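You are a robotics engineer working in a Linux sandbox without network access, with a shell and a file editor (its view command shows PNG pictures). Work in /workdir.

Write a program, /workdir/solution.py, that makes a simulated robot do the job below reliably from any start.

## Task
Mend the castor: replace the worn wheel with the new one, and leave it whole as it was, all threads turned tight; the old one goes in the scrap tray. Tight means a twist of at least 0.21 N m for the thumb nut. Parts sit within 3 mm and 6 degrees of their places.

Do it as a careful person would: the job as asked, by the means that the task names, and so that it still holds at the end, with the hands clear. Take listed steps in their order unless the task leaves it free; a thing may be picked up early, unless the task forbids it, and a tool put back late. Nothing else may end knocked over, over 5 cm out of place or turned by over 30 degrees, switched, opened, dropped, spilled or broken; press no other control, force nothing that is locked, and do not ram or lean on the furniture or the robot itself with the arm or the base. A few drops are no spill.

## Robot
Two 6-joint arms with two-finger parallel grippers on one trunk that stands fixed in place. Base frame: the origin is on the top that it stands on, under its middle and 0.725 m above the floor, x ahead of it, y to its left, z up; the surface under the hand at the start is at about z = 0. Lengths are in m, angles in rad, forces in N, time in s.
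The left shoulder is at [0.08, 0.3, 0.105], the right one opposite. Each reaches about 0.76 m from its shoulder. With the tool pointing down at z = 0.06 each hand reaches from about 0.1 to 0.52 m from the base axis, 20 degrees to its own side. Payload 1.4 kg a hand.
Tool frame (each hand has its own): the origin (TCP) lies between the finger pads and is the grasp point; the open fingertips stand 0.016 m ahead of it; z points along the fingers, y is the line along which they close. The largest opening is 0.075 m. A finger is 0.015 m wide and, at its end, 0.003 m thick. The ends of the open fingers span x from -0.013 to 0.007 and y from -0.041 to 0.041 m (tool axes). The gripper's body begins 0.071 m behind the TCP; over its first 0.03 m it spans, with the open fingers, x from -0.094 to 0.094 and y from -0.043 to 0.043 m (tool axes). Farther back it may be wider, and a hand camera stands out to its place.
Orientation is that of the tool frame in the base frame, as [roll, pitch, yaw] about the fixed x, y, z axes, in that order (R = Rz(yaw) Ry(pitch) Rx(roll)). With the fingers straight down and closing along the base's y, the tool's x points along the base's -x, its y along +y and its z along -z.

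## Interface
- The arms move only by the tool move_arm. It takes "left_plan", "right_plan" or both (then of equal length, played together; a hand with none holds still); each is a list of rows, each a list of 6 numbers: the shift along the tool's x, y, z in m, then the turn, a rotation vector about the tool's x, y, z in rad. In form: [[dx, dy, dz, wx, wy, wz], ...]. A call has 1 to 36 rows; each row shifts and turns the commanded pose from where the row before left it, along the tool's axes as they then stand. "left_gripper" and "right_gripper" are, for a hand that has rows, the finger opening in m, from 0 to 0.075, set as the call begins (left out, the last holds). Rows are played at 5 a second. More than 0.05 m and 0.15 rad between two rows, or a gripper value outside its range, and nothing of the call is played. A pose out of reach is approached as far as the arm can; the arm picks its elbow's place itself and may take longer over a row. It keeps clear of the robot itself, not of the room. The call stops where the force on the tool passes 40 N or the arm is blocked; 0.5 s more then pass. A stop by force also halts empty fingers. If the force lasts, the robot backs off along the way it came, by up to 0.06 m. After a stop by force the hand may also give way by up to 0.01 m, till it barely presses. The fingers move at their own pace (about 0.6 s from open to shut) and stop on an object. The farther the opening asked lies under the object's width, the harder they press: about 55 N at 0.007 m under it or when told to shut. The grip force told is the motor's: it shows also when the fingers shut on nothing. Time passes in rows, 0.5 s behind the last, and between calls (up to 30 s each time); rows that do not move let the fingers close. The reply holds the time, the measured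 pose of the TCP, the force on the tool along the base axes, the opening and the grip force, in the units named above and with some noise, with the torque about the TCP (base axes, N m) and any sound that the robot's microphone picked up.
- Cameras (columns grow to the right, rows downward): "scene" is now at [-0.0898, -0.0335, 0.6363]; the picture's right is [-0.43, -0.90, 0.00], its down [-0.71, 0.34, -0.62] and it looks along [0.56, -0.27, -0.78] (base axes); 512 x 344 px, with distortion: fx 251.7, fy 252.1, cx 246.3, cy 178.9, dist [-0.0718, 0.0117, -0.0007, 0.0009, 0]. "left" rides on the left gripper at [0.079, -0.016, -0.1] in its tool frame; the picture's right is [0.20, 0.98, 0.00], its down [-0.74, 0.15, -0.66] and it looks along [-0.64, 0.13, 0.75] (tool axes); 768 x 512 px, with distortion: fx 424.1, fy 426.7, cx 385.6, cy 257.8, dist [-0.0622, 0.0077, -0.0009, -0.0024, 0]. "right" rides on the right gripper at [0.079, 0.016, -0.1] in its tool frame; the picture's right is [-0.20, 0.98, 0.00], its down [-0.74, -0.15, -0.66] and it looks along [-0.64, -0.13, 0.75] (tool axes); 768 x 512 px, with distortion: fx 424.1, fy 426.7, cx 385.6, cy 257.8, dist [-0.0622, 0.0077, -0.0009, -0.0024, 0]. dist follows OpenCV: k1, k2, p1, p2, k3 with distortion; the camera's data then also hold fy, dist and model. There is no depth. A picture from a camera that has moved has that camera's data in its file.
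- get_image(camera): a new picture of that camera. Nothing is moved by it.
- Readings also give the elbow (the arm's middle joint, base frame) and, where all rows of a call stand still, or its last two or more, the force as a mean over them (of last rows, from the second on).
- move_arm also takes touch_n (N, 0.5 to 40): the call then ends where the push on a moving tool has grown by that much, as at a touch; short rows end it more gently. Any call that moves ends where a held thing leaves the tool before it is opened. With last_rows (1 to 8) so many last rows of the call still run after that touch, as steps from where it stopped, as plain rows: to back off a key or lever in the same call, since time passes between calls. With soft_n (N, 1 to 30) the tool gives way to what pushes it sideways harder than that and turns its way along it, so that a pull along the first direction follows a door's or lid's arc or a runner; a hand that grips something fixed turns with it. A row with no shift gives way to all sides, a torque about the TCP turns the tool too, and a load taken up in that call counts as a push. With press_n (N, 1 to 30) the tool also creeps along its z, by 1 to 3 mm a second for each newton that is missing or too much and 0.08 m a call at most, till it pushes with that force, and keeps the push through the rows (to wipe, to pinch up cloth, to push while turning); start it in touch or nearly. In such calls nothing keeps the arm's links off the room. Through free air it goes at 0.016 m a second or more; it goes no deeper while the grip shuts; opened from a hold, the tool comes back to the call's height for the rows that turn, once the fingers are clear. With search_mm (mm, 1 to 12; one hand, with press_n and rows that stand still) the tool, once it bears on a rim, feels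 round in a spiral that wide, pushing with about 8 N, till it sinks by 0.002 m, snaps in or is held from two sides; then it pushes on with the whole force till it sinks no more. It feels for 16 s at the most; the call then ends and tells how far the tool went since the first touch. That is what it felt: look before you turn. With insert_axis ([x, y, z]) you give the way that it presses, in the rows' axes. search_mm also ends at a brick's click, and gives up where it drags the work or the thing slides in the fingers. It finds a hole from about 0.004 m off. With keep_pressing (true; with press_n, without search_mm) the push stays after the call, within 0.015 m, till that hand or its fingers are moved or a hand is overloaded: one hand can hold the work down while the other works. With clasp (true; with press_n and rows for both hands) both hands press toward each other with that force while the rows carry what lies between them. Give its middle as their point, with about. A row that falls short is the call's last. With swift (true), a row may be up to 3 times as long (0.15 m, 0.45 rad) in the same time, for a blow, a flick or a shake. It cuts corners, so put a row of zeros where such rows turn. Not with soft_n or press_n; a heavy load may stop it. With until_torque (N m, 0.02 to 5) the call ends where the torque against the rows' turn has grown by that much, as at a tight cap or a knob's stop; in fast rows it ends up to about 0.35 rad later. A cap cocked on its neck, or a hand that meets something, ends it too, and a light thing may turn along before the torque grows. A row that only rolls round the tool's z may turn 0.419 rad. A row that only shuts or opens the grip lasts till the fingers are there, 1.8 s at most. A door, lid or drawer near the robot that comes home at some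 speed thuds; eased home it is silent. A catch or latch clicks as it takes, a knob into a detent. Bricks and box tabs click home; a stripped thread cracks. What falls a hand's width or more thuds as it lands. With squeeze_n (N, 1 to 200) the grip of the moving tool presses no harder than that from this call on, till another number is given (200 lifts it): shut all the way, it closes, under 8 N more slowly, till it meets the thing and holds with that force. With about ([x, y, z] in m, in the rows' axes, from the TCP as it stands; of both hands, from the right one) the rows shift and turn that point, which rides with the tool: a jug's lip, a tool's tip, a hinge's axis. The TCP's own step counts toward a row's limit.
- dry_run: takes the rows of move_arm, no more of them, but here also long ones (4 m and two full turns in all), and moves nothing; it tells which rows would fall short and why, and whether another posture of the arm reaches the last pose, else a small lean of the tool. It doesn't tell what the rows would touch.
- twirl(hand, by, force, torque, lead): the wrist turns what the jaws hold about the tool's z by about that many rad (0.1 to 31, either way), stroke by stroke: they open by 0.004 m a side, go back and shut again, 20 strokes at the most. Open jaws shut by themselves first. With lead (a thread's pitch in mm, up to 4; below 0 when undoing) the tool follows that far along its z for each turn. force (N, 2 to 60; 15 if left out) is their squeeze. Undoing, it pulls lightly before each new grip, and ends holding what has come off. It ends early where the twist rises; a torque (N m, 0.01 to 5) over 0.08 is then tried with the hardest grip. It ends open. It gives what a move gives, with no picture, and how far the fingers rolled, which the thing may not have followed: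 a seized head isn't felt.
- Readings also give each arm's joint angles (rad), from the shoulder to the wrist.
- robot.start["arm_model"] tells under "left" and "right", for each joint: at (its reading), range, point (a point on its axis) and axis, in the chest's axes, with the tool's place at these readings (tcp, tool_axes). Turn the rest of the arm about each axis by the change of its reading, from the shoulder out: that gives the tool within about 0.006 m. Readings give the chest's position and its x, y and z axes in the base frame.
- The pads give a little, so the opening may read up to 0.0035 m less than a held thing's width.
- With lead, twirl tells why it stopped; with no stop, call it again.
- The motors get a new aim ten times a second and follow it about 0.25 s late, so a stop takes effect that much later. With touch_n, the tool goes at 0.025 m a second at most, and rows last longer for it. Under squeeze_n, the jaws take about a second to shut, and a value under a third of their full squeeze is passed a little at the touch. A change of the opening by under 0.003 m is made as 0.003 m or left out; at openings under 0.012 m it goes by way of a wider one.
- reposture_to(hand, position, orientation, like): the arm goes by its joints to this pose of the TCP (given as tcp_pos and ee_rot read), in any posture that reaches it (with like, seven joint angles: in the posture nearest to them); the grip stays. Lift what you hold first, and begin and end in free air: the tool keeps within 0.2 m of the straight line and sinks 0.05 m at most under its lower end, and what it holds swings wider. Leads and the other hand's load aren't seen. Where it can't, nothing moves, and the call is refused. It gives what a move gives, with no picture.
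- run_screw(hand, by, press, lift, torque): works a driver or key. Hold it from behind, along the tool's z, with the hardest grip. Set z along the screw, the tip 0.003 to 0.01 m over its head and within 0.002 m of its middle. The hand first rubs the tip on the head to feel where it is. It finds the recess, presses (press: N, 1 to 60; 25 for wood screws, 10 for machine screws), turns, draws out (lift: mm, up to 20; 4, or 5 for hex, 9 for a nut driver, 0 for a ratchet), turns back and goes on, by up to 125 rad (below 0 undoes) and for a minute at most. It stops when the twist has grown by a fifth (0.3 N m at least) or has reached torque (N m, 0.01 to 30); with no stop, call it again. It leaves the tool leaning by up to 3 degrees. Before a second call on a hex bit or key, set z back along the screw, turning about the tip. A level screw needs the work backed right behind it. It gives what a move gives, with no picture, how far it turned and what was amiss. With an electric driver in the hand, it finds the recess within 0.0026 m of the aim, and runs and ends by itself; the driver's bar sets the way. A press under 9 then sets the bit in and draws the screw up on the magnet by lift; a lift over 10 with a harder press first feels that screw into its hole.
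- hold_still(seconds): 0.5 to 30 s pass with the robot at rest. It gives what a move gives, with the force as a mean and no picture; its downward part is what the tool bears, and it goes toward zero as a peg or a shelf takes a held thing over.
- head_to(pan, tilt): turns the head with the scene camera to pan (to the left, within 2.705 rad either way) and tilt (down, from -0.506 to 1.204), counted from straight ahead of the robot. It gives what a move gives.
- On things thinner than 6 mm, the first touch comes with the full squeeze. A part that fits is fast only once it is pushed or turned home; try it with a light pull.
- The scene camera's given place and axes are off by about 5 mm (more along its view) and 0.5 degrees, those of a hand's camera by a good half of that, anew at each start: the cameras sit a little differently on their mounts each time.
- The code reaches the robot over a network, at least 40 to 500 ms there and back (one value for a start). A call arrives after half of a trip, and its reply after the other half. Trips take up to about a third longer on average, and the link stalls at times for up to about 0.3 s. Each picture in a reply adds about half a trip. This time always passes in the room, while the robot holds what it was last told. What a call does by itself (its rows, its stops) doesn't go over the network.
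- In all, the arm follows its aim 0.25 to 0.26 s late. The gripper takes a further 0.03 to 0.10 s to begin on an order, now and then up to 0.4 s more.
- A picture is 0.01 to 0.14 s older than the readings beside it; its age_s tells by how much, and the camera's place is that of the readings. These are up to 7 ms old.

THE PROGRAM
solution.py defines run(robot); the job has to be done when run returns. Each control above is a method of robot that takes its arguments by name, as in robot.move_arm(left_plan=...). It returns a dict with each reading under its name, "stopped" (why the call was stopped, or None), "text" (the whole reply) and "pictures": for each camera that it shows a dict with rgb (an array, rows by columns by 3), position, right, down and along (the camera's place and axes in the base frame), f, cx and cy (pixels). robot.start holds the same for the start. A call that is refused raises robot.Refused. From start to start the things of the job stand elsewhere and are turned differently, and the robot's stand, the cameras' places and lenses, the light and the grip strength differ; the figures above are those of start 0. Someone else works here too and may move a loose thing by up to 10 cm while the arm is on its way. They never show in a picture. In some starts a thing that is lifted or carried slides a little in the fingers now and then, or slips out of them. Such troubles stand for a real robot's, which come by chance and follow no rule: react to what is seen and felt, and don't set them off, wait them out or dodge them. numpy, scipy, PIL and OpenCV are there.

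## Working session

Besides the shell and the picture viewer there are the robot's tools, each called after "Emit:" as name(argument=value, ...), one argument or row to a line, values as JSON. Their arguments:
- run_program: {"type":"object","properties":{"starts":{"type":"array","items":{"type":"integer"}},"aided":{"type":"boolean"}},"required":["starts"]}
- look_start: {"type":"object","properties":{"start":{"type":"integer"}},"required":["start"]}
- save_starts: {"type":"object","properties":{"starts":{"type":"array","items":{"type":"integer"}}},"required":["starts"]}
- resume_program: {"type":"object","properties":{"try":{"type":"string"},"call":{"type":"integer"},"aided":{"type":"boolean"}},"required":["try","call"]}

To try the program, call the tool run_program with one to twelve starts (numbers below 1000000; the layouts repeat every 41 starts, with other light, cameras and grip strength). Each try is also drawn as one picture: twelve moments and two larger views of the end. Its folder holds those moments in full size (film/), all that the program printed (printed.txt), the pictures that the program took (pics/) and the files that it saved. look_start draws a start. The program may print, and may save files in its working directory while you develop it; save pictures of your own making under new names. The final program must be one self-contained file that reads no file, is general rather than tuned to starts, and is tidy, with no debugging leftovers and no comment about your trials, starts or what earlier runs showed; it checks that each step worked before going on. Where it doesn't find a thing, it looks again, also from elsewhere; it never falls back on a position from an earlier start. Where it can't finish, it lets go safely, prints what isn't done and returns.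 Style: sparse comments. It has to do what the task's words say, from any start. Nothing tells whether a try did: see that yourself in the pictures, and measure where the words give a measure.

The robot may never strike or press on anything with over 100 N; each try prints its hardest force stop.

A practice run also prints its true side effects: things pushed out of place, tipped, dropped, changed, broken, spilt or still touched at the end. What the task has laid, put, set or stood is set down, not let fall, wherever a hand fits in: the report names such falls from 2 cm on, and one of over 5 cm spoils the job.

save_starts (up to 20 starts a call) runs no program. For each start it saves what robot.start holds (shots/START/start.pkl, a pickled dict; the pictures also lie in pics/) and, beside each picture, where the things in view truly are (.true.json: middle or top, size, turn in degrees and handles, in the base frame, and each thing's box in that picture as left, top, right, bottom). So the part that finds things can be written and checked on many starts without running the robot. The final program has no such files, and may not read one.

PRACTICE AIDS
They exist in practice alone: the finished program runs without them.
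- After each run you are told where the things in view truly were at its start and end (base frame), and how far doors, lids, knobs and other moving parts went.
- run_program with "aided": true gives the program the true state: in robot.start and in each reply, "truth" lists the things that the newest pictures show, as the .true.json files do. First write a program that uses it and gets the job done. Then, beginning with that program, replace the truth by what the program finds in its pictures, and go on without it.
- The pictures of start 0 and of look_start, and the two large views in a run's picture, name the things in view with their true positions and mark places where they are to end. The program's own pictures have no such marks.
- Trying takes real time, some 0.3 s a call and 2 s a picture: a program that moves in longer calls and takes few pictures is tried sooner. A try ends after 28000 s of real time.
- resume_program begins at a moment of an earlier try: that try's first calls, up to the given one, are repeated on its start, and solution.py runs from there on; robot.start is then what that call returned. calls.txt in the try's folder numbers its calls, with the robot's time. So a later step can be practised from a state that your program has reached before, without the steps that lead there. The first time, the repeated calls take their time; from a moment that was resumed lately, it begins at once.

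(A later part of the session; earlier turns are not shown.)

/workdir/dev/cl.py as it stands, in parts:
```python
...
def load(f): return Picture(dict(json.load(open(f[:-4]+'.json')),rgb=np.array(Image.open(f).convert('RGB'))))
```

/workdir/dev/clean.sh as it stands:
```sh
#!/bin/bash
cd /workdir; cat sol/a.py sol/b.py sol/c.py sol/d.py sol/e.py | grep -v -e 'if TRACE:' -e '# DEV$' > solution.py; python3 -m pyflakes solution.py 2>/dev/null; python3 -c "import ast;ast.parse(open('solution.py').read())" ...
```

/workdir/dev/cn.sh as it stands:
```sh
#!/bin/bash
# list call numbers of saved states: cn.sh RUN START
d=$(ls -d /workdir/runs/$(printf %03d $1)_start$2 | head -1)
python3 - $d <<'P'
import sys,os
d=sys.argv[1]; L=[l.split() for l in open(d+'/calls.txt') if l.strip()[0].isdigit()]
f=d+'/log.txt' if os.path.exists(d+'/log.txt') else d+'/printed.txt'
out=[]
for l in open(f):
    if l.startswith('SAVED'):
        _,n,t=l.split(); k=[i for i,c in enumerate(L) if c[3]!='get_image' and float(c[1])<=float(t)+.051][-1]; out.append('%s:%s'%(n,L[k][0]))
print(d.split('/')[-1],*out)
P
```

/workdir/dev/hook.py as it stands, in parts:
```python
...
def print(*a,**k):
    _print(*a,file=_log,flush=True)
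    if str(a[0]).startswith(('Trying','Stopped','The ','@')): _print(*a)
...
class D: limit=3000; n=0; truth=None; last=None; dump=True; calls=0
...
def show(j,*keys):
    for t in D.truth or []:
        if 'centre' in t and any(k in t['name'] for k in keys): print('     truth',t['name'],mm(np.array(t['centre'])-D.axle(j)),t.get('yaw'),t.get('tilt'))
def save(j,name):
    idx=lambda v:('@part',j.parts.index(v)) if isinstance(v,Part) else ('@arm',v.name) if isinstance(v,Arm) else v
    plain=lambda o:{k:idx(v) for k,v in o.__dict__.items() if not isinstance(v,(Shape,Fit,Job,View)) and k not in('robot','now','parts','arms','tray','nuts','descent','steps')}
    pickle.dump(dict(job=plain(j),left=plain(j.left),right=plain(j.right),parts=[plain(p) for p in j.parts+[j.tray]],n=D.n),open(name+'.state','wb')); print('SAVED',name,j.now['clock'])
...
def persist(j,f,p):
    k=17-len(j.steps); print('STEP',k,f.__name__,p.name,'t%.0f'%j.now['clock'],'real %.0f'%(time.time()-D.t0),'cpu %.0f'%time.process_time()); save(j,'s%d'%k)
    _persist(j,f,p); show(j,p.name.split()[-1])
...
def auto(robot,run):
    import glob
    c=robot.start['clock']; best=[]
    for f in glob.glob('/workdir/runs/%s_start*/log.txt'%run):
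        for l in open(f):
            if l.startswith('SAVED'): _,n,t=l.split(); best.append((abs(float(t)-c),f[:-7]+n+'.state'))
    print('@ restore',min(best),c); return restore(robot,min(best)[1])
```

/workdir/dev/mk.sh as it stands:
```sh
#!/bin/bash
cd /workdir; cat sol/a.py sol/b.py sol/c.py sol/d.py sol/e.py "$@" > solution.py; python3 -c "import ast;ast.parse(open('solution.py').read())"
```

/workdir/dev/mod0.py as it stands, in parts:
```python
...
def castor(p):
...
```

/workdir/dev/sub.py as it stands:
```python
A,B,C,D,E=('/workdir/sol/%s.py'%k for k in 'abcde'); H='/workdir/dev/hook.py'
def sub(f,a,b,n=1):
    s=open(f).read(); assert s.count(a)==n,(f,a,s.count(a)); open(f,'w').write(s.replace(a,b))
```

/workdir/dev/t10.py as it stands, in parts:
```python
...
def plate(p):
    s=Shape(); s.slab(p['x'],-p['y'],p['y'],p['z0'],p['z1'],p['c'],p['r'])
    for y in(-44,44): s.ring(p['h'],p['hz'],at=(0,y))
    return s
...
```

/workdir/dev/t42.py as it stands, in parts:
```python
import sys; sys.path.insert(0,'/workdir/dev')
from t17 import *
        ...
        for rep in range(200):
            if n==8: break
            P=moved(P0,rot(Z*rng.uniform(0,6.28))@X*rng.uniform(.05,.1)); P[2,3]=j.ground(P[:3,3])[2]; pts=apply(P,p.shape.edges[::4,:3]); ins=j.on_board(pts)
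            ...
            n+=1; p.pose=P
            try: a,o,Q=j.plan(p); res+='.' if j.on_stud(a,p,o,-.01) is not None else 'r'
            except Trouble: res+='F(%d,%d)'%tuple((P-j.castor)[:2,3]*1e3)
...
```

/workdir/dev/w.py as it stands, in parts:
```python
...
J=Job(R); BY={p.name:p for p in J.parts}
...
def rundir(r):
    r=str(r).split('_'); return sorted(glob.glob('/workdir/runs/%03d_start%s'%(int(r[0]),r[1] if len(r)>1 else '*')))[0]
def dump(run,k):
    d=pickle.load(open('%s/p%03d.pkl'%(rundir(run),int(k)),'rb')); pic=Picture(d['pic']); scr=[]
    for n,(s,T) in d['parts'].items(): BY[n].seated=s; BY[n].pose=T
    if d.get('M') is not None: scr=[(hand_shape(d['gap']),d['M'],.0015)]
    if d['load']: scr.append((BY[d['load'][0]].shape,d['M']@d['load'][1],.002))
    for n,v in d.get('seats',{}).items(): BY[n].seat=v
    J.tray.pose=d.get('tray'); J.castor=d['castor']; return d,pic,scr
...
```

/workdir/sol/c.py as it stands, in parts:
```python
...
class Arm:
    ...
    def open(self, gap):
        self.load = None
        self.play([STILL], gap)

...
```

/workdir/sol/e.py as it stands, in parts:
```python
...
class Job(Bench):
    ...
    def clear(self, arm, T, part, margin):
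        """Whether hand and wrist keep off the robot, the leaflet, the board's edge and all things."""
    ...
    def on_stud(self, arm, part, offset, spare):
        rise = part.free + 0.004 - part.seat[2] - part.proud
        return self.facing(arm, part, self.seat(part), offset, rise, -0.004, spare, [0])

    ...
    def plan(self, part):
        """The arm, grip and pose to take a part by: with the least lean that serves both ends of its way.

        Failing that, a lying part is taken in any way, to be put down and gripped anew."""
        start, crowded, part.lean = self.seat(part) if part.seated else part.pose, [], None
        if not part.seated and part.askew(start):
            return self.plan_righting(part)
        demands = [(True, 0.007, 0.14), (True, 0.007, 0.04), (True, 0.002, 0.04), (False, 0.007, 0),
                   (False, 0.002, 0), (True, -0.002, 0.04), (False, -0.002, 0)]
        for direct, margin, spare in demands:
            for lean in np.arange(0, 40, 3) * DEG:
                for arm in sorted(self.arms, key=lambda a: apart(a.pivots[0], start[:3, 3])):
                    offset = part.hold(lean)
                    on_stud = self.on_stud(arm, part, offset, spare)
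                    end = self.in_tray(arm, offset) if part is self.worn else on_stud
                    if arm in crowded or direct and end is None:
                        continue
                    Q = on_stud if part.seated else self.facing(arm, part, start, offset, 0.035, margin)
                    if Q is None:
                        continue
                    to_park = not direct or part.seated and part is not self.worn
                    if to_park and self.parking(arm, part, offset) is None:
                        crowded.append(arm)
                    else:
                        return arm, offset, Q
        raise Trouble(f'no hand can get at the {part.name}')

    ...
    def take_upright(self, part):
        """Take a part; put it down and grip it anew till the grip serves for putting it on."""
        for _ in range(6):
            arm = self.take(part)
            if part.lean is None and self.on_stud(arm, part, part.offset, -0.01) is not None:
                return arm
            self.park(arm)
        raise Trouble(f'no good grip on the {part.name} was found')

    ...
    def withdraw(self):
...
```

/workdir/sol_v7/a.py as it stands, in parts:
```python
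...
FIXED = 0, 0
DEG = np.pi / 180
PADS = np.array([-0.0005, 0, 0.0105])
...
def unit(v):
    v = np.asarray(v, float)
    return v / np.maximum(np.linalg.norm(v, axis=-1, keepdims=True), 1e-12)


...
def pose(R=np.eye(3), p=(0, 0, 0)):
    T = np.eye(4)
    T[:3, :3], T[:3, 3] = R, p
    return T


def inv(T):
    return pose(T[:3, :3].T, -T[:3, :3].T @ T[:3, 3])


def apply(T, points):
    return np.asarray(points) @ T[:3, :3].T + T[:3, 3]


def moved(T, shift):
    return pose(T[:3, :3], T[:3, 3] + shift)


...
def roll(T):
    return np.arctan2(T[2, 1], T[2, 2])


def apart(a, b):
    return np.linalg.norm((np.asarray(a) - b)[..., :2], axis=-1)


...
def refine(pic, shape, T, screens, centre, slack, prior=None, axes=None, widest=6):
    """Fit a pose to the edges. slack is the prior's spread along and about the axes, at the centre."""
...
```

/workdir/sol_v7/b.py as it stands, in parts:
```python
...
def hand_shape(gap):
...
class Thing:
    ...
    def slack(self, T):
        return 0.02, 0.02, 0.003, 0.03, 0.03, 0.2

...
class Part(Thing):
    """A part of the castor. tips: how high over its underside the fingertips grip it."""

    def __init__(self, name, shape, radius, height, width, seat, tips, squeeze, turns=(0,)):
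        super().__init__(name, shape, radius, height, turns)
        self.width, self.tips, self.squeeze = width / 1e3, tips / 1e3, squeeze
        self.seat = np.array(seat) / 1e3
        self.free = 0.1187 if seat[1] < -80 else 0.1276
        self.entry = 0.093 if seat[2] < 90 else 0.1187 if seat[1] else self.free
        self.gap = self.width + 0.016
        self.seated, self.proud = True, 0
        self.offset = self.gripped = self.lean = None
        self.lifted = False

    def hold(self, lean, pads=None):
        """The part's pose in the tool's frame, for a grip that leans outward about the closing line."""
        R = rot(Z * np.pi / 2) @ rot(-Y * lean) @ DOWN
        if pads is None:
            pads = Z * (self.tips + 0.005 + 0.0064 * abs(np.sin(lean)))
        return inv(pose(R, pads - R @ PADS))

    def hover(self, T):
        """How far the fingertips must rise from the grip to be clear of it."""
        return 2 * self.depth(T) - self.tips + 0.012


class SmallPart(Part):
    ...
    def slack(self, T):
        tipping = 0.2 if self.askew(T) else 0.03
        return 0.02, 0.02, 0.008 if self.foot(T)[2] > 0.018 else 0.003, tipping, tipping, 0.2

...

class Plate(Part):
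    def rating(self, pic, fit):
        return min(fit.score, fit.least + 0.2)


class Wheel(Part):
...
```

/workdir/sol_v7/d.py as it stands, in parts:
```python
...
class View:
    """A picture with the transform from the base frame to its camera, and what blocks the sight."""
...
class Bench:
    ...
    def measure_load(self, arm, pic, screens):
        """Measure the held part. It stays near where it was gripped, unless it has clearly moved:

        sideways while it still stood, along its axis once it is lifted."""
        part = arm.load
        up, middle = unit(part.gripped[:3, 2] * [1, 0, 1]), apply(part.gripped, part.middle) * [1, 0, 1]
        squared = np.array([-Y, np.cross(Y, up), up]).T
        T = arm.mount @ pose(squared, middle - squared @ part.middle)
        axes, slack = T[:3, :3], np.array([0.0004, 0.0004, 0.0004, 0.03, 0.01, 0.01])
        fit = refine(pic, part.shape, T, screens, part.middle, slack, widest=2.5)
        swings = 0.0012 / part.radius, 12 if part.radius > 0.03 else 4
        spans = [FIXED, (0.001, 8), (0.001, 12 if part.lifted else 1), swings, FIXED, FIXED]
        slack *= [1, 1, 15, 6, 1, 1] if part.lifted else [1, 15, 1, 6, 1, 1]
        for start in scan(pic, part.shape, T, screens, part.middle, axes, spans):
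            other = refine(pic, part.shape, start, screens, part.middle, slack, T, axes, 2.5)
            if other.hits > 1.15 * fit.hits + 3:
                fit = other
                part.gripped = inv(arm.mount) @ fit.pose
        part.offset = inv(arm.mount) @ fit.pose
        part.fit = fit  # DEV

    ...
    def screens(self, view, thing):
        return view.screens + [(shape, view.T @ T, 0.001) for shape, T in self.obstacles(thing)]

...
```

```bash
cd /workdir/dev && cat > /tmp/p.py <<'EOF'
import sys; sys.path.insert(0,'/workdir/dev')
from sub import *
sub(E,'''            for lean in np.arange(0, 40, 3) * DEG:
                for arm in sorted(self.arms, key=lambda a: apart(a.pivots[0], start[:3, 3])):
                    offset = part.hold(lean)
''','''            for aside, lean in product([0] if direct else part.asides, np.arange(0, 40, 3) * DEG):
                for arm in sorted(self.arms, key=lambda a: apart(a.pivots[0], start[:3, 3])):
                    offset = part.hold(lean) @ pose(p=Y * aside)
''')
sub(B,'''    """A part of the castor. tips: how high over its underside the fingertips grip it."""
''','''    """A part of the castor. tips: how high over its underside the fingertips grip it."""
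    asides = [0]
''')
sub(B,'''class Plate(Part):
''','''class Plate(Part):
    """Where there is no room to grip its middle, it is first moved by one end."""
    asides = [0, -0.03, 0.03, -0.048, 0.048]

''')
sub(E,'''            if part.lean is None and self.on_stud(arm, part, part.offset, -0.01) is not None:
''','''            square = part.lean is None and apart(apply(inv(part.offset), PADS), 0) < 0.02
            if square and self.on_stud(arm, part, part.offset, -0.01) is not None:
''')
EOF
python3 /tmp/p.py; sed -e 's/P0=p.pose; n=0; res=.*/P0=p.pose; n=0 if p is j.plate else 8; res=""/' -e "s/res+='.' if j.on_stud(a,p,o,-.01) is not None else 'r'/res+=('.' if j.on_stud(a,p,o,-.01) is not None else 'r')+('a%d%s'%(apply(inv(o),PADS)[1]*1e3,a.name[0]) if apart(apply(inv(o),PADS),0)>.02 else '')/" -e 's/if n==8: break/if n==8: break/' t42.py | sed 's/n=0 if p is j.plate else 8/n=-8 if p is j.plate else 8/' > t46.py; (timeout 560 python3 t46.py 0 3  > /tmp/a1.txt 2>&1 &  timeout 560 python3 t46.py 4 17 37 > /tmp/a2.txt 2>&1; wait); cat /tmp/a1.txt /tmp/a2.txt
```

```text
0 (0.30,-0.115) car(-128,60) axr(87,-199) rer(-146,-420) sir(-146,200) spr(-56,240)  ne: sp: si:..a-48l.a-29l...a-29lra48l..a30r.a30l.ra30l.ra47l.a30lra48l re: ax: ca: 111s
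3 (0.30,-0.015) car(-74,100) axr(-2,120) rer(87,-199) sir(-146,-59) spr(-146,60)  ne: sp: si:...a-29rF(-197,-141).a48r...F(-202,-52).F(-210,-86).a30r..a48r.. re: ax: ca: 101s
4 (0.25,-0.015) car(-56,100) axr(15,120) rer(87,-199) sir(-146,-79) spr(87,80)  ne: sp: si:.a47rF(-156,15).....a-48lF(-219,-113)F(-182,-144)..F(-164,-11).F(-205,-145).a-47l. re: ax: ca: 138s
17 (0.30,-0.065) car(-20,120) axr(51,120) rer(87,-199) sir(-146,-19) spr(-128,140)  ne: sp: si:.a48r...a29l.F(-200,-34)..a-48rF(-227,-46).a-48rF(-197,-21)...F(-201,-93)F(-207,-27) re: ax: ca: 104s
37 (0.30,0.035) cal(-38,120) axl(33,120) rer(87,-199) sir(-146,-119) spl(87,80)  ne: sp: si:..F(-204,-52)...a30r..F(-230,-148)....a-29r.a30r.a30l.a30r re: ax: ca: 48s
```

```bash
cd /workdir && cat dev/e18.py; dev/cn.sh 53 152; cat dev/lg.sh
```

```text
def run(robot):
    j=auto(robot,'038'); D.limit=600
    part=[p for p in j.parts[:6] if not p.seated and p.pose is None][-1]
    print('@',part.name); part.pose=standing(j.ground(j.seat(part)[:3,3]),0)
    try:
        j.recover(part); j.persist(j.remove,part)
        j.persist(j.install,part)
    except Trouble as t: print('@ FAILED',t)
    save(j,'end'); j.withdraw()
053_start152 s0:33 s1:59 s2:144 s3:234 s4:261 s5:291 s6:328 s7:328 s8:328 s9:328 s10:328 s11:387 s12:436 s13:487 s14:580 s15:674 s16:714
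#!/bin/bash
# lg.sh [first [count]]: brief log of the newest run
cd /workdir; d=$(ls -d runs/* | tail -1); echo $d $(date +%T)
grep -v "^  lower True\|^  lift\|^SAVED\|^L[0-9]* [lr] t[0-9]* sc [^|]*$" $d/log.txt | sed -E 's/ sc [0-9./]+ inn \[[^]]*\] [0-9.]+ tcp \[[^]]*\]//; s/ +/ /g' | tail -n +${1:-1} | cut -c1-150 | head -${2:-60}
```

```bash
cd /workdir && cat > dev/e19.py <<'EOF'

def run(robot):
    j=auto(robot,'053'); D.limit=700
    f=Job.facing; D.force=[.04,.025]
    def facing(self,arm,part,P,offset,*a,**k):
        if D.force and P is part.pose and not D.force[0]<apart(apply(inv(offset),PADS),0)<D.force[0]+.012: return None
        return f(self,arm,part,P,offset,*a,**k)
    Job.facing=facing
    pk=Job.park
    def park(self,arm):
        j.blocked.append(j.plate.fit and D.was); pk(self,arm); j.blocked.clear(); D.force.pop(0); show(j,'plate'); D.was=j.plate.pose[:3,3]
    Job.park=park; D.was=j.plate.pose[:3,3]; j.plate.fit=1
    try: j.persist(j.install,j.plate)
    except Trouble as t: print('@ FAILED',t)
    save(j,'end'); j.withdraw()
EOF
dev/mk.sh dev/hook.py dev/e19.py
```

```text
(no output)
```

Emit:
resume_program(
  try="053_start152",
  call=436,
  aided=true,
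)

```text
start 152: the program crashed; ended at 1016 s after 266 calls; force stops 0; side effects: castor plate is still touched; picture: runs/056_start152/film.png
truly, at the start (base frame, m): new wheel middle [0.273, 0.437, 0.031], turned -21.0 degrees; side plate middle [0.3, -0.059, 0.099], turned -90.0 degrees; thumb nut middle [0.3, -0.103, 0.111], turned -90.0 degrees; thumb nut middle [0.3, -0.015, 0.111], turned -90.0 degrees; yellow axle cap middle [0.3, -0.015, 0.126], turned -90.0 degrees; worn wheel middle [0.3, -0.015, 0.059], turned -90.0 degrees; scrap tray top [0.31, -0.35, 0.013], turned -90.0 degrees; scrap tray middle [0.31, -0.35, 0.023], turned -90.0 degrees; castor fork in its holder middle [0.3, -0.078, 0.068], turned -90.0 degrees; repair board middle [0.32, -0.015, 0.005], turned -90.0 degrees; castor leaflet middle [0.609, 0.036, 0.133], turned -95.0 degrees; yut throwing stick middle [0.43, 0.682, 0.046], turned -90.0 degrees; yut throwing stick middle [0.43, 0.714, 0.046], turned -90.0 degrees; game tray middle [0.43, 0.73, 0.05], turned -180.0 degrees
truly, at the end (base frame, m): new wheel middle [0.3, -0.015, 0.059], turned -107.0 degrees; white spacer middle [0.3, -0.016, 0.087], turned -61.0 degrees; side plate middle [0.299, -0.049, 0.149], turned -90.0 degrees; thumb nut middle [0.389, -0.216, 0.016], turned -55.0 degrees; thumb nut middle [0.317, 0.103, 0.016], turned 8.0 degrees; yellow axle cap middle [0.246, 0.085, 0.017], turned -77.0 degrees; worn wheel middle [0.309, -0.35, 0.035], turned -152.0 degrees; scrap tray top [0.31, -0.35, 0.013], turned -90.0 degrees; castor fork in its holder middle [0.3, -0.078, 0.068], turned -90.0 degrees; repair board middle [0.32, -0.015, 0.005], turned -90.0 degrees; scrap tray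 middle [0.31, -0.35, 0.023], turned -90.0 degrees; castor leaflet middle [0.609, 0.036, 0.133], turned -95.0 degrees; ginger sweet carton back flap middle [0.365, -0.645, 0.215], turned to 106.0 degrees (shut 0.0, open 108.0)
truly, parts that move: ginger sweet carton back flap turns from 0 (shut) to 108 (open) degrees: 106 at the start, 106 to 106 on the way, 106 at the end
@ restore (0.0, '/workdir/runs/053_start152/s12.state') 698.2
Trying again: the side plate does not go on.
dev time limit
```

```bash
cd /workdir && dev/lg.sh 1 70; cp solution_052.py solution.py
```

```text
runs/056_start152 13:31:48
@ restore (0.0, '/workdir/runs/053_start152/s12.state') 698.2
STEP 0 install side plate t698 real 469 cpu 1
PARK [-146.8 -78.4 0. ] yaw 30.0
PLAN side plate right lean 0.0 at [-146.1 -75.7 -2.9] yaw 30.0
 loc side plate 0.83/62 at [-145.8 -76.3 -4.6] ax [ 0.02 -0.04 1. ] hd 97.4
 loc side plate 0.84/65 at [-145.9 -76.4 -3.5] ax [ 0.02 -0.03 1. ] hd 97.3
 loc side plate 0.80/64 at [-145.9 -76.3 -3.7] ax [ 0.02 -0.03 1. ] hd 97.0
 picked gap 33.5 off [47.6 5.2 18.8]
L62 r t724 | side plate 0.71/49 off [47.8 0.2 19. ] at [-140.1 -75.9 -3.8] tilt [ 0.1 -0.5]
PARK [-145.4 61.6 0. ] yaw 30.0
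L63 r t734 | side plate 0.75/51 off [48. 0.1 17.3] at [-147.2 62.8 19.1] tilt [-0.6 1.1]
 lower False -> [-145.8 60.1 -0.7] F [-0.5 0.9 8.7]
 loc side plate 0.83/64 at [-146.1 59. 0.9] ax [ 0. -0.02 1. ] hd 106.0
 truth side plate [-145. 54. 5.] -74.0 0
PARK [ 89.9 179. 8.6] yaw -60.0
PLAN side plate left lean 0.0 at [-146.1 59. 0.9] yaw -3.3
 loc side plate 0.78/75 at [-143.9 54.6 -1.2] ax [-0.03 0.01 1. ] hd 105.1
 loc side plate 0.77/68 at [-144.6 54.1 -1.1] ax [-0.05 0. 1. ] hd 104.9
 loc side plate 0.66/67 at [-144.8 55. 0.9] ax [-0.04 -0.02 1. ] hd 105.4
 picked gap 33.8 off [30.5 5. 15.9]
L68 l t777 | side plate 0.32/21 off [30.6 0. 16. ] at [-150.6 53.8 0.2] tilt [-1. -1.]
PARK [ 89.9 179. 8.6] yaw -60.0
L69 l t787 | side plate 0.51/34 off [30.9 0.1 11.1] at [ 89. 181.2 33.7] tilt [ 0.7 -5.9]
 lower False -> [ 92. 178.4 9.1] F [ 4.4 -4.4 9.9]
 loc side plate 0.69/63 at [ 94.7 178.3 6.6] ax [-0.02 -0.01 1. ] hd -83.0
 truth side plate [ 92. 182. 14.] -83.0 0
PLAN side plate left lean 21.0 at [ 94.7 178.3 6.6] yaw -60.8
 loc side plate 0.75/76 at [ 95.9 179.8 5.9] ax [-0.05 -0.01 1. ] hd -83.0
 loc side plate 0.59/64 at [ 96.7 175.2 4.1] ax [-0.04 -0.02 1. ] hd -82.9
 loc side plate 0.61/64 at [ 97.3 173. 3.3] ax [-0.03 -0.02 1. ] hd -82.9
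 picked gap 33.2 off [-1.1 8.6 21.6]
L74 l t822 | side plate 0.40/33 off [-0.7 0. 21.9] at [ 89.1 171.7 3.1] tilt [-0.6 -1.1]
L75 l t830 | side plate 0.46/39 off [-0.8 0. 21.8] at [ -0.3 -43.3 138.7] tilt [ 0.5 -0.8]
L76 l t835 | side plate 0.40/33 off [-1. -0.1 21.7] at [ -0.3 -44.3 130.1] tilt [ 0.3 -0.6]
 lower False -> [ 0.1 -44.3 119.1] F [ 0.4 -2.6 12.4]
 lower False -> [ -0.2 -45.1 119.2] F [ 1.7 -2. 13.8]
 lower False -> [ -0.9 -46.2 119.1] F [ 1.7 -3.8 12. ]
 lower False -> [ -0.7 -45.3 118.9] F [ 1.9 -2.3 11.9]
 lower False -> [ -1. -45.7 118.9] F [ 1.3 -2.2 13.7]
L77 l t899 | side plate 0.35/29 off [-1.1 -0.1 21.5] at [ -2.7 -42.7 126. ] tilt [0.5 0. ]
 lower False -> [ -0.7 -44.5 119.1] F [ 1.2 -2.7 15. ]
 lower False -> [ -0.8 -45.5 119.4] F [ 2.7 -3.3 12.9]
 lower False -> [ -1.3 -45. 119.2] F [ 1.9 -2.7 13.3]
 lower False -> [ -0.8 -45. 119.2] F [ 1.7 -2.6 12.7]
 lower False -> [ -0.4 -45. 119.1] F [ 1.5 -3. 12.5]
L78 l t962 | side plate 0.44/37 off [-1.1 0.2 21.6] at [ -1.9 -41.1 125. ] tilt [ 0.4 -0.2]
 lower False -> [ -1. -44.9 119.4] F [ 1.4 -3.1 11.2]
 lower False -> [ -1. -45. 119.2] F [ 2. -3.3 12.9]
 lower False -> [ -0.4 -44.3 118.9] F [ 2.1 -2.6 12.7]
 lower False -> [ -0.4 -43.7 119.2] F [ 2.3 -3.1 12.3]
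Trying again: the side plate does not go on.
RECOVER side plate
 truth side plate [ -1. -33. 134.] -91.0 9
```

```bash
cd /workdir && ls runs/056_start152/*.pkl | tail -22 | xargs -n1 basename | tr '\n' ' '; python3 dev/w.py 56 3 1.0 150,60,650,500 1 70 71 72 73 74 76
```

```text
p059.pkl p060.pkl p061.pkl p062.pkl p063.pkl p064.pkl p065.pkl p066.pkl p067.pkl p068.pkl p069.pkl p070.pkl p071.pkl p072.pkl p073.pkl p074.pkl p075.pkl p076.pkl p077.pkl p078.pkl 
```

View /workdir/pics/m.png

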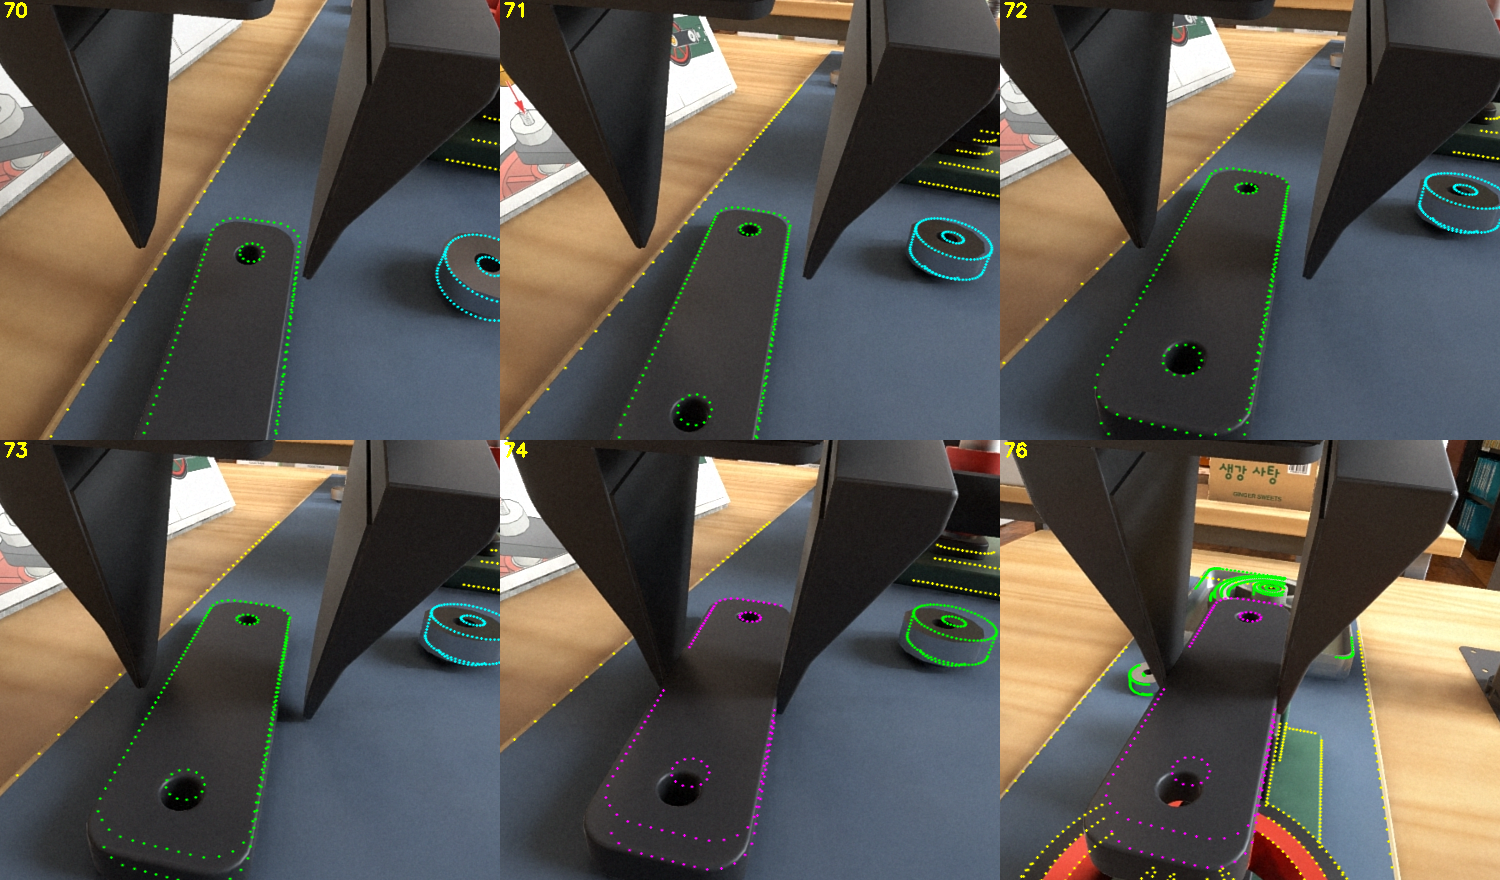

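```bash
cd /workdir && cat > dev/t47.py <<'EOF'
import sys; sys.path.insert(0,'/workdir/dev')
from w import *
np.set_printoptions(suppress=True,precision=1,linewidth=200)
for k in (71,72,73):
    d,pic,scr=dump('56',k); v=View(pic,d['T'],scr); P=dump('56',k+1 if k<73 else k)[0]['parts']['side plate'][1]; dump('56',k); p=J.plate; p.pose=P
    S=v.T@P; sight=unit(apply(S,p.middle)); sc=J.screens(v,p)
    print(k,'castor-rel',(P-J.castor)[:3,3]*1e3)
    for dd in np.arange(-16,9,4)/1e3:
      for eye in (0,):
        T=moved(S,unit(apply(S,[0,44e-3,0]) if np.linalg.norm(apply(S,[0,.044,0]))>np.linalg.norm(apply(S,[0,-.044,0])) else apply(S,[0,-.044,0]))*dd)
        f=refine(pic,p.shape,T,sc,p.middle,p.slack(P),S,v.T[:3,:3],4); Q=inv(v.T)@f.pose
        print('   ',dd,'%.2f/%.2f/%d'%(f.score,f.least,f.hits),(Q-J.castor)[:3,3]*1e3,Q[:2,2]*57)
for k in (74,75,76,77):
    d,pic,scr=dump('56',k); p=J.plate; S=d['M']@d['load'][1]; scr=[(hand_shape(d['gap']),d['M'],.0006)]
    best=[]
    for dy,dz in product(np.arange(-14,15,2)/1e3,np.arange(-10,11,2)/1e3):
        f=refine(pic,p.shape,S@pose(p=[0,dy,dz]),scr,p.middle,[.0004,.006,.006,.1,.01,.01],S,S[:3,:3],2.5); best.append((f.hits,f.score,f.least,(inv(S)@f.pose)[:3,3]*1e3))
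    best.sort(key=lambda b:-b[0]); print(k,[('%d/%.2f/%.2f'%b[:3],b[3]) for b in best[:12:3]])
EOF
python3 dev/t47.py; grep -n "^L7[0-4]" runs/056_start152/log.txt | cut -c1-120
```

```text
71 castor-rel [ 95.9 179.8   5.9]
    -0.016 0.75/0.56/76 [ 96.  179.7   5.9] [-2.6 -0.4]
    -0.012 0.59/0.41/58 [ 95.2 182.7   6.6] [-2.6  0.7]
    -0.008 0.59/0.39/59 [ 95.4 181.9   6.4] [-2.5  0.4]
    -0.004 0.76/0.57/76 [ 95.9 179.8   5.9] [-2.8 -0.5]
    0.0 0.76/0.57/77 [ 95.9 179.8   6. ] [-2.9 -0.5]
    0.004 0.75/0.57/75 [ 95.9 179.7   5.9] [-2.5 -0.4]
    0.008 0.76/0.53/76 [ 96.2 177.6   5.4] [-2.2 -1.3]
72 castor-rel [ 96.7 175.2   4.1]
    -0.016 0.46/0.35/45 [ 94.5 183.3   6.7] [-1.6  0.3]
    -0.012 0.52/0.42/52 [ 95.5 180.6   5. ] [-2.7  0.7]
    -0.008 0.59/0.52/62 [ 96.2 177.8   4.5] [-3.2 -0. ]
    -0.004 0.60/0.52/62 [ 96.2 177.6   4.4] [-3.2  0. ]
    0.0 0.59/0.44/64 [ 96.7 175.2   4.1] [-2.3 -0.8]
    0.004 0.63/0.50/66 [ 97.  173.3   3.8] [-1.4 -1.4]
    0.008 0.56/0.37/59 [ 97.2 171.9   3.6] [-1.8 -1.9]
73 castor-rel [ 96.7 175.2   4.1]
    -0.016 0.31/0.20/30 [ 94.6 185.3   8.2] [-2.1 -0.4]
    -0.012 0.50/0.40/50 [ 95.2 181.1   5.7] [-1.9  0. ]
    -0.008 0.59/0.54/60 [ 95.5 179.2   5.5] [-1.7 -0.5]
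    -0.004 0.57/0.50/59 [ 96.5 177.3   4. ] [-2.9  0.2]
    0.0 0.57/0.47/61 [ 97.2 174.3   3.5] [-2.2 -0.9]
    0.004 0.61/0.48/64 [ 97.3 173.    3.3] [-1.9 -1.3]
    0.008 0.54/0.39/56 [ 97.5 171.6   3.2] [-1.4 -1.7]
74 [('58/0.71/0.55', array([ 0.1, -8. ,  3.3])), ('52/0.62/0.50', array([ 0. , -7.2,  3.2])), ('49/0.58/0.46', array([-0. , -6.2,  3.1])), ('46/0.58/0.38', array([  0.2, -10.2,   3.5]))]
75 [('60/0.73/0.52', array([ 0.1, -8.2,  3.4])), ('59/0.71/0.53', array([ 0.1, -8.5,  3.4])), ('50/0.63/0.35', array([  0.2, -10. ,   3.5])), ('46/0.56/0.30', array([ 0. , -2.7,  3.1]))]
76 [('58/0.71/0.55', array([ 0.1, -8.4,  3.3])), ('53/0.64/0.45', array([ 0. , -7.9,  3.3])), ('49/0.58/0.35', array([-0.1, -6. ,  3. ])), ('48/0.58/0.45', array([ 0.1, -8.8,  3.8]))]
77 [('39/0.47/0.31', array([-0.2, -0.5,  1.1])), ('35/0.41/0.23', array([ 0.2,  2.7, -4.4])), ('34/0.43/0.31', array([ -0.1, -13.1,   7.1])), ('33/0.43/0.28', array([ 0.2,  8.4, -0.4]))]
37:L70 l t802 sc 0.84/62 inn [ 1.2  1.8 -0.2] 0.2 tcp [101.6 150.3  48.3]
41:L71 l t809 sc 0.81/76 inn [1.6 1.8 1.2] 0.5 tcp [ 95.3 184.2  51.2]
43:L72 l t812 sc 0.80/53 inn [ 0.5 -0.2 -0.3] 0.3 tcp [ 93.9 183.1  29.5]
45:L73 l t817 sc 0.83/49 inn [0.7 0.3 0.3] 0.1 tcp [ 94.7 180.2  24.4]
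48:L74 l t822 sc 0.74/59 inn [ 0.4 -0.4  0.2] 0.2 tcp [ 87.8 179.9  23.4] | side plate 0.40/33 off [-0.7  0.  21.9] at [
```

```bash
cd /workdir/dev && cat > /tmp/p.py <<'EOF'
import sys; sys.path.insert(0,'/workdir/dev')
from sub import *
sub(D,'''        """Measure the held part. It stays near where it was gripped, unless it has clearly moved:

        sideways while it still stood, along its axis once it is lifted."""
''','''        """Measure the held part. It stays near where it was gripped, unless it is clearly elsewhere.

        A small part shows no depth: it is taken to move sideways while it stands, along its axis once lifted."""
''')
sub(D,'''        swings = 0.0012 / part.radius, 12 if part.radius > 0.03 else 4
        spans = [FIXED, (0.001, 8), (0.001, 12 if part.lifted else 1), swings, FIXED, FIXED]
        slack *= [1, 1, 15, 6, 1, 1] if part.lifted else [1, 15, 1, 6, 1, 1]
''','''        if part.radius > 0.03:
            counts, freedom = (14, 12, 12), (15, 15, 6)
        else:
            counts, freedom = ((8, 12, 4), (1, 15, 6)) if part.lifted else ((8, 1, 4), (15, 1, 6))
        spans = [FIXED, *zip((0.001, 0.001, 0.0012 / part.radius), counts), FIXED, FIXED]
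        slack[1:4] *= freedom
''')
EOF
python3 /tmp/p.py; cat > t48.py <<'EOF'
import sys,time; sys.path.insert(0,'/workdir/dev')
from w import *
np.set_printoptions(suppress=True,precision=1,linewidth=200)
class A: pass
for key in sys.argv[1:]:
    out=[]
    for f in sorted(glob.glob(rundir(key)+'/p*.pkl')):
        d=pickle.load(open(f,'rb'))
        if not d['load'] or BY[d['load'][0]].radius<.03: continue
        k=int(f[-7:-4]); d,pic,scr=dump(key,k); a=A(); a.load=p=BY[d['load'][0]]; a.mount=d['M']; p.gripped=g=d['load'][1]; p.lifted=True; t=time.process_time()
        J.measure_load(a,pic,[(hand_shape(d['gap']),d['M'],.0006)]); D=inv(g)@p.offset
        out.append('%s%d:%.2f'%(p.name[0],k,p.fit.score)+('' if p.gripped is g else '*%s r%.0f'%(D[:3,3]*1e3,roll(D)*57)))
    print(key,*out,'%.1fs'%(time.process_time()-t),flush=True)
EOF
(python3 t48.py 56 51_132 51_133 51_134 51_135 51_136 51_137 53_151 > /tmp/a1.txt 2>&1 & python3 t48.py 51_138 51_139 51_140 51_141 51_142 51_143 53_152 > /tmp/a2.txt 2>&1; wait); cat /tmp/a1.txt /tmp/a2.txt
```

```text
56 s62:0.81 s63:0.76 s68:0.51*[-0.  -0.7  5.6] r-7 s69:0.51 s74:0.71*[ 0.1 -8.   3.3] r0 s75:0.73*[ 0.1 -8.2  3.4] r0 s76:0.71*[ 0.1 -8.4  3.4] r0 s77:0.70*[-0.2 -9.7  4.4] r-9 s78:0.74*[ 0.2 -9.5  4.7] r-9 0.9s
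51_132 s29:0.66 s30:0.66 w40:0.80 w41:0.81 n46:0.78 n47:0.83 n48:0.83 n49:0.85 n50:0.85 s64:0.58 s65:0.69 s66:0.64 s67:0.70 0.8s
51_133 s29:0.58 s30:0.77 w40:0.81 w41:0.79 n46:0.90 n47:0.89 n48:0.89 n49:0.89 n50:0.89 s62:0.79 s63:0.69 s64:0.70 0.7s
51_134 s29:0.70 s30:0.81 w40:0.80 w41:0.82 n46:0.85 n47:0.88 n48:0.89 n49:0.89 n50:0.90 s62:0.77 s63:0.65 s64:0.69 1.2s
51_135 s29:0.68 s30:0.65 w40:0.83 w41:0.85 n46:0.87 n47:0.88 n48:0.88 n49:0.88 n50:0.87 s62:0.70 s71:0.71 s72:0.70 s73:0.63 0.9s
51_136 s29:0.52 s30:0.67 w40:0.76 w41:0.82 n46:0.81 n47:0.82 n48:0.84 n49:0.83 n50:0.83 s62:0.70 s63:0.68 s64:0.71 0.8s
51_137 s29:0.59 s30:0.73 w40:0.71 w41:0.76 n46:0.81 n47:0.86 n48:0.86 n49:0.85 n50:0.85 s62:0.68 s63:0.62 s64:0.61 0.7s
53_151 s29:0.69 s30:0.65 w40:0.81 w41:0.86 n46:0.84 n47:0.85 n48:0.85 n49:0.86 n50:0.86 n51:0.86 s63:0.60 s64:0.71 s65:0.75 0.8s
51_138 s29:0.67 s30:0.71 w40:0.80 w41:0.77 n46:0.83 n47:0.87 n48:0.88 n49:0.87 n50:0.87 s62:0.77 s63:0.67 s64:0.69 0.6s
51_139 s29:0.60 s30:0.75 w40:0.78 w41:0.82 n46:0.86 n47:0.86 n48:0.86 n49:0.86 n50:0.86 s62:0.78 s63:0.69 s64:0.69 0.8s
51_140 s29:0.61 s30:0.75 w40:0.82 w41:0.87 n46:0.85 n47:0.87 n48:0.87 n49:0.89 n50:0.89 s62:0.79 s63:0.72 s64:0.69 0.8s
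51_141 s29:0.57 s30:0.75 w40:0.81 w41:0.83 n46:0.89 n47:0.87 n48:0.88 n49:0.88 n50:0.88 s62:0.75*[-0.1 -0.2  1.5] r-1 s63:0.70 s64:0.69 0.9s
51_142 s29:0.62 s30:0.77 w40:0.83 w41:0.89 n49:0.84 n50:0.86 n51:0.87 n52:0.86 n53:0.85 s65:0.72 s66:0.77*[-0.6 -1.8  2.8] r-2 s67:0.63 0.7s
51_143 s30:0.59 s31:0.77 w41:0.77 w42:0.81 n47:0.85 n48:0.87 n49:0.87 n50:0.88 n51:0.88 s63:0.80 s64:0.72 s65:0.72 0.8s
53_152 s29:0.60 s30:0.72 w40:0.84 w41:0.85 n46:0.87 n47:0.87 n48:0.87 n49:0.90 n50:0.89 s62:0.71 s63:0.62 s64:0.65 0.7s
```

```bash
cd /workdir && grep -A8 "^L65 " runs/051_start142/log.txt | cut -c1-190; grep "^L6[5-8] \|lower False" runs/051_start142/log.txt | tail -12 | cut -c1-190 | head -0; grep -B1 -A25 "^L67 " runs/051_start142/log.txt | grep -v "lower True" | head -8| cut -c1-190;  python3 dev/w.py 51_142 3 1.0 150,60,650,500 1 65 66 67
```

```text
L65 r t680 sc 0.98/13 inn [0. 0. 0.] 0.0 tcp [ 92.2 139.3  26. ] | side plate 0.73/62 off [ 0.5 -0.5 19.3] at [ 91.8 142.4   6.9] tilt [ 0.7 -1.4]
  lift None -> [ 93.5 142.6  26.3] F [-3.4 -3.9 -1.6]
L66 r t687 sc 0.88/219 inn [0.6 0.  1. ] 0.3 tcp [ -1.  -46.1 162. ] | side plate 0.60/50 off [ 0.6 -0.5 19.4] at [ -0.6 -43.6 142.8] tilt [ 0.1 -0.1]
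  lower True -> [ -0.4 -44.2 132.9] F [1.7 0.3 0.8]
L67 r t692 sc 0.86/213 inn [ 0.2 -0.4  0.2] 0.1 tcp [ -0.5 -47.  152.4] | side plate 0.63/52 off [ 0.7 -0.5 19.3] at [ -0.2 -44.7 133.2] tilt [0.4 0.3]
  lower True -> [ -0.1 -44.1 126.4] F [2.8 0.8 6.4]
  lower True -> [ -0.1 -44.  126.4] F [1.7 1.8 7.1]
  lower True -> [ -0.1 -43.4 111. ] F [2.  1.  1.2]
  lower True -> [ -0.5 -42.7 100.2] F [0.7 0.  1.7]
L67 r t692 sc 0.86/213 inn [ 0.2 -0.4  0.2] 0.1 tcp [ -0.5 -47.  152.4] | side plate 0.63/52 off [ 0.7 -0.5 19.3] at [ -0.2 -44.7 133.2] tilt [0.4 0.3]
  lower False -> [ -0.6 -42.8  90.4] F [ 2.7  1.8 13.2]
  lift None -> [ -0.1 -44.8 130.5] F [-2.3 -0.1 -2.5]
L68 r t716 sc 0.72/337 inn [-0.1 -0.3  0.2] 0.3 tcp [ -0.2 -45.1 130.7]
  proud side plate 0.5 0.76/59
     truth side plate [ -1. -45.  99.] -90.0 0
STEP 13 install rear nut t716 real 769 cpu 102
SAVED s13 716.0
```

View /workdir/pics/m.png

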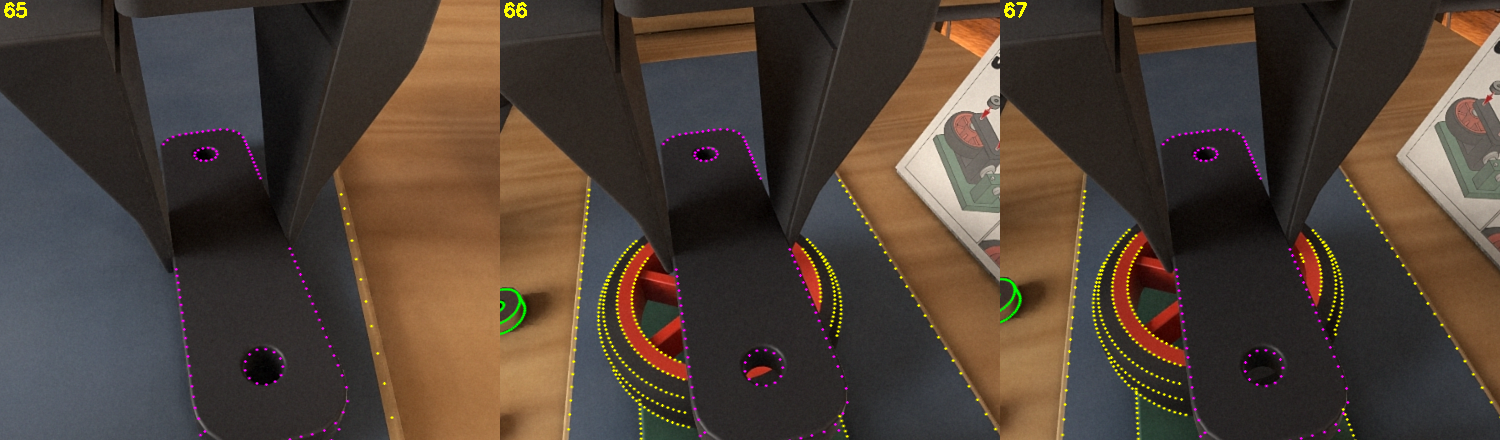

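```bash
cd /workdir && sed -i 's/D.limit=700/D.limit=1200/' dev/e19.py && dev/mk.sh dev/hook.py dev/e19.py
```

```text
(no output)
```

Emit:
resume_program(
  try="053_start152",
  call=436,
  aided=true,
)

```text
start 152: the program ran to its end; ended at 897 s after 135 calls; force stops 0; side effects: none; picture: runs/057_start152/film.png
truly, at the start (base frame, m): new wheel middle [0.273, 0.437, 0.031], turned -21.0 degrees; side plate middle [0.3, -0.059, 0.099], turned -90.0 degrees; thumb nut middle [0.3, -0.103, 0.111], turned -90.0 degrees; thumb nut middle [0.3, -0.015, 0.111], turned -90.0 degrees; yellow axle cap middle [0.3, -0.015, 0.126], turned -90.0 degrees; worn wheel middle [0.3, -0.015, 0.059], turned -90.0 degrees; scrap tray top [0.31, -0.35, 0.013], turned -90.0 degrees; scrap tray middle [0.31, -0.35, 0.023], turned -90.0 degrees; castor fork in its holder middle [0.3, -0.078, 0.068], turned -90.0 degrees; repair board middle [0.32, -0.015, 0.005], turned -90.0 degrees; castor leaflet middle [0.609, 0.036, 0.133], turned -95.0 degrees; yut throwing stick middle [0.43, 0.682, 0.046], turned -90.0 degrees; yut throwing stick middle [0.43, 0.714, 0.046], turned -90.0 degrees; game tray middle [0.43, 0.73, 0.05], turned -180.0 degrees
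truly, at the end (base frame, m): new wheel middle [0.3, -0.015, 0.059], turned -107.0 degrees; side plate middle [0.3, -0.059, 0.099], turned -90.0 degrees; thumb nut middle [0.389, -0.216, 0.016], turned -55.0 degrees; thumb nut middle [0.316, 0.103, 0.016], turned 8.0 degrees; yellow axle cap middle [0.246, 0.085, 0.017], turned -77.0 degrees; worn wheel middle [0.309, -0.35, 0.035], turned -152.0 degrees; scrap tray top [0.31, -0.35, 0.013], turned -90.0 degrees; scrap tray middle [0.31, -0.35, 0.023], turned -90.0 degrees; castor fork in its holder middle [0.3, -0.078, 0.068], turned -90.0 degrees; ginger sweet carton back flap middle [0.365, -0.645, 0.215], turned to 106.0 degrees (shut 0.0, open 108.0); repair board middle [0.32, -0.015, 0.005], turned -90.0 degrees; yut throwing stick middle [0.43, 0.682, 0.046], turned -90.0 degrees; ginger sweet carton left flap middle [0.274, -0.78, 0.216], turned to 100.0 degrees (shut 0.0, open 108.0); yut throwing stick middle [0.43, 0.714, 0.046], turned -90.0 degrees
truly, parts that move: ginger sweet carton back flap turns from 0 (shut) to 108 (open) degrees: 106 at the start, 106 to 106 on the way, 106 at the end; ginger sweet carton left flap turns from 0 (shut) to 108 (open) degrees: 100 at the start, 100 to 100 on the way, 100 at the end
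@ restore (0.0, '/workdir/runs/053_start152/s12.state') 698.2
Trying again: the side plate slipped out of the fingers.
```

```bash
cd /workdir && dev/lg.sh 22 40; cp solution_052.py solution.py
```

```text
runs/057_start152 13:38:17
L68 l t779 | side plate 0.52/35 off [30.8 -0.1 10.3] at [-151.7 16.6 6.5] tilt [ 0.1 -6.1]
PARK [ 71.5 139.2 8.6] yaw -30.0
L69 l t788 | side plate 0.49/34 off [29.7 0.3 16.3] at [ 72.7 137.6 21.7] tilt [-3.7 6.4]
 lower False -> [ 71.6 139.7 5.6] F [-1.1 0.2 10.1]
 loc side plate 0.78/65 at [ 73.3 138.3 2.4] ax [0. 0.01 1. ] hd -60.5
 truth side plate [ 71. 145. 14.] -60.0 0
PLAN side plate left lean 21.0 at [ 73.3 138.3 2.4] yaw -31.0
 loc side plate 0.70/68 at [ 73.8 142.9 6.2] ax [0.02 0.01 1. ] hd -59.9
 loc side plate 0.66/68 at [ 74.7 142.9 6.4] ax [0.02 0.01 1. ] hd -60.2
 loc side plate 0.67/71 at [ 74.1 141.8 7.5] ax [0.02 0.01 1. ] hd -60.3
 picked gap 33.1 off [ 2.9 0.3 18. ]
L74 l t822 | side plate 0.64/55 off [ 2.6 0.1 17.9] at [ 75. 142.4 7. ] tilt [1.4 0.8]
Trying again: the side plate slipped out of the fingers.
RECOVER side plate
 truth side plate [ 71. 145. 14.] -60.0 0
 proud side plate None 0.24/25
 loc side plate 0.84/117 at [ 68.8 144.4 7.4] ax [0. 0. 1.] hd -59.5
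 truth side plate [ 67. 144. 14.] -59.0 0
PLAN side plate left lean 21.0 at [ 68.8 144.4 7.4] yaw -30.5
 loc side plate 0.70/71 at [ 70.7 141.9 5.9] ax [-0.03 -0.01 1. ] hd -59.6
 loc side plate 0.63/64 at [ 71.1 139.6 6.5] ax [-0.04 -0.01 1. ] hd -60.0
 loc side plate 0.66/70 at [ 69.3 141.8 8.2] ax [-0.01 -0.01 1. ] hd -59.5
 picked gap 33.1 off [ 3.2 3.8 17. ]
L80 l t853 | side plate 0.61/52 off [ 3.7 0. 16.9] at [ 65.9 140.2 8. ] tilt [-0.5 -0.6]
L81 l t862 | side plate 0.67/56 off [ 4.3 0.1 17.9] at [ -2.6 -41.1 138.8] tilt [-0.1 -0.3]
L82 l t867 | side plate 0.74/62 off [ 4.4 0. 17.8] at [ 0.7 -45. 130.1] tilt [-0.3 -0.5]
 lower False -> [ 0. -43.8 93.6] F [ 1.9 -2.5 9.2]
 proud side plate 0.0 0.84/60
 truth side plate [ 0. -44. 99.] -90.0 0
```

```bash
cd /workdir && dev/clean.sh && rm -rf sol_v7 && cp -r sol sol_v7 && dev/mk.sh dev/hook.py
```

```text
1704 solution.py
```

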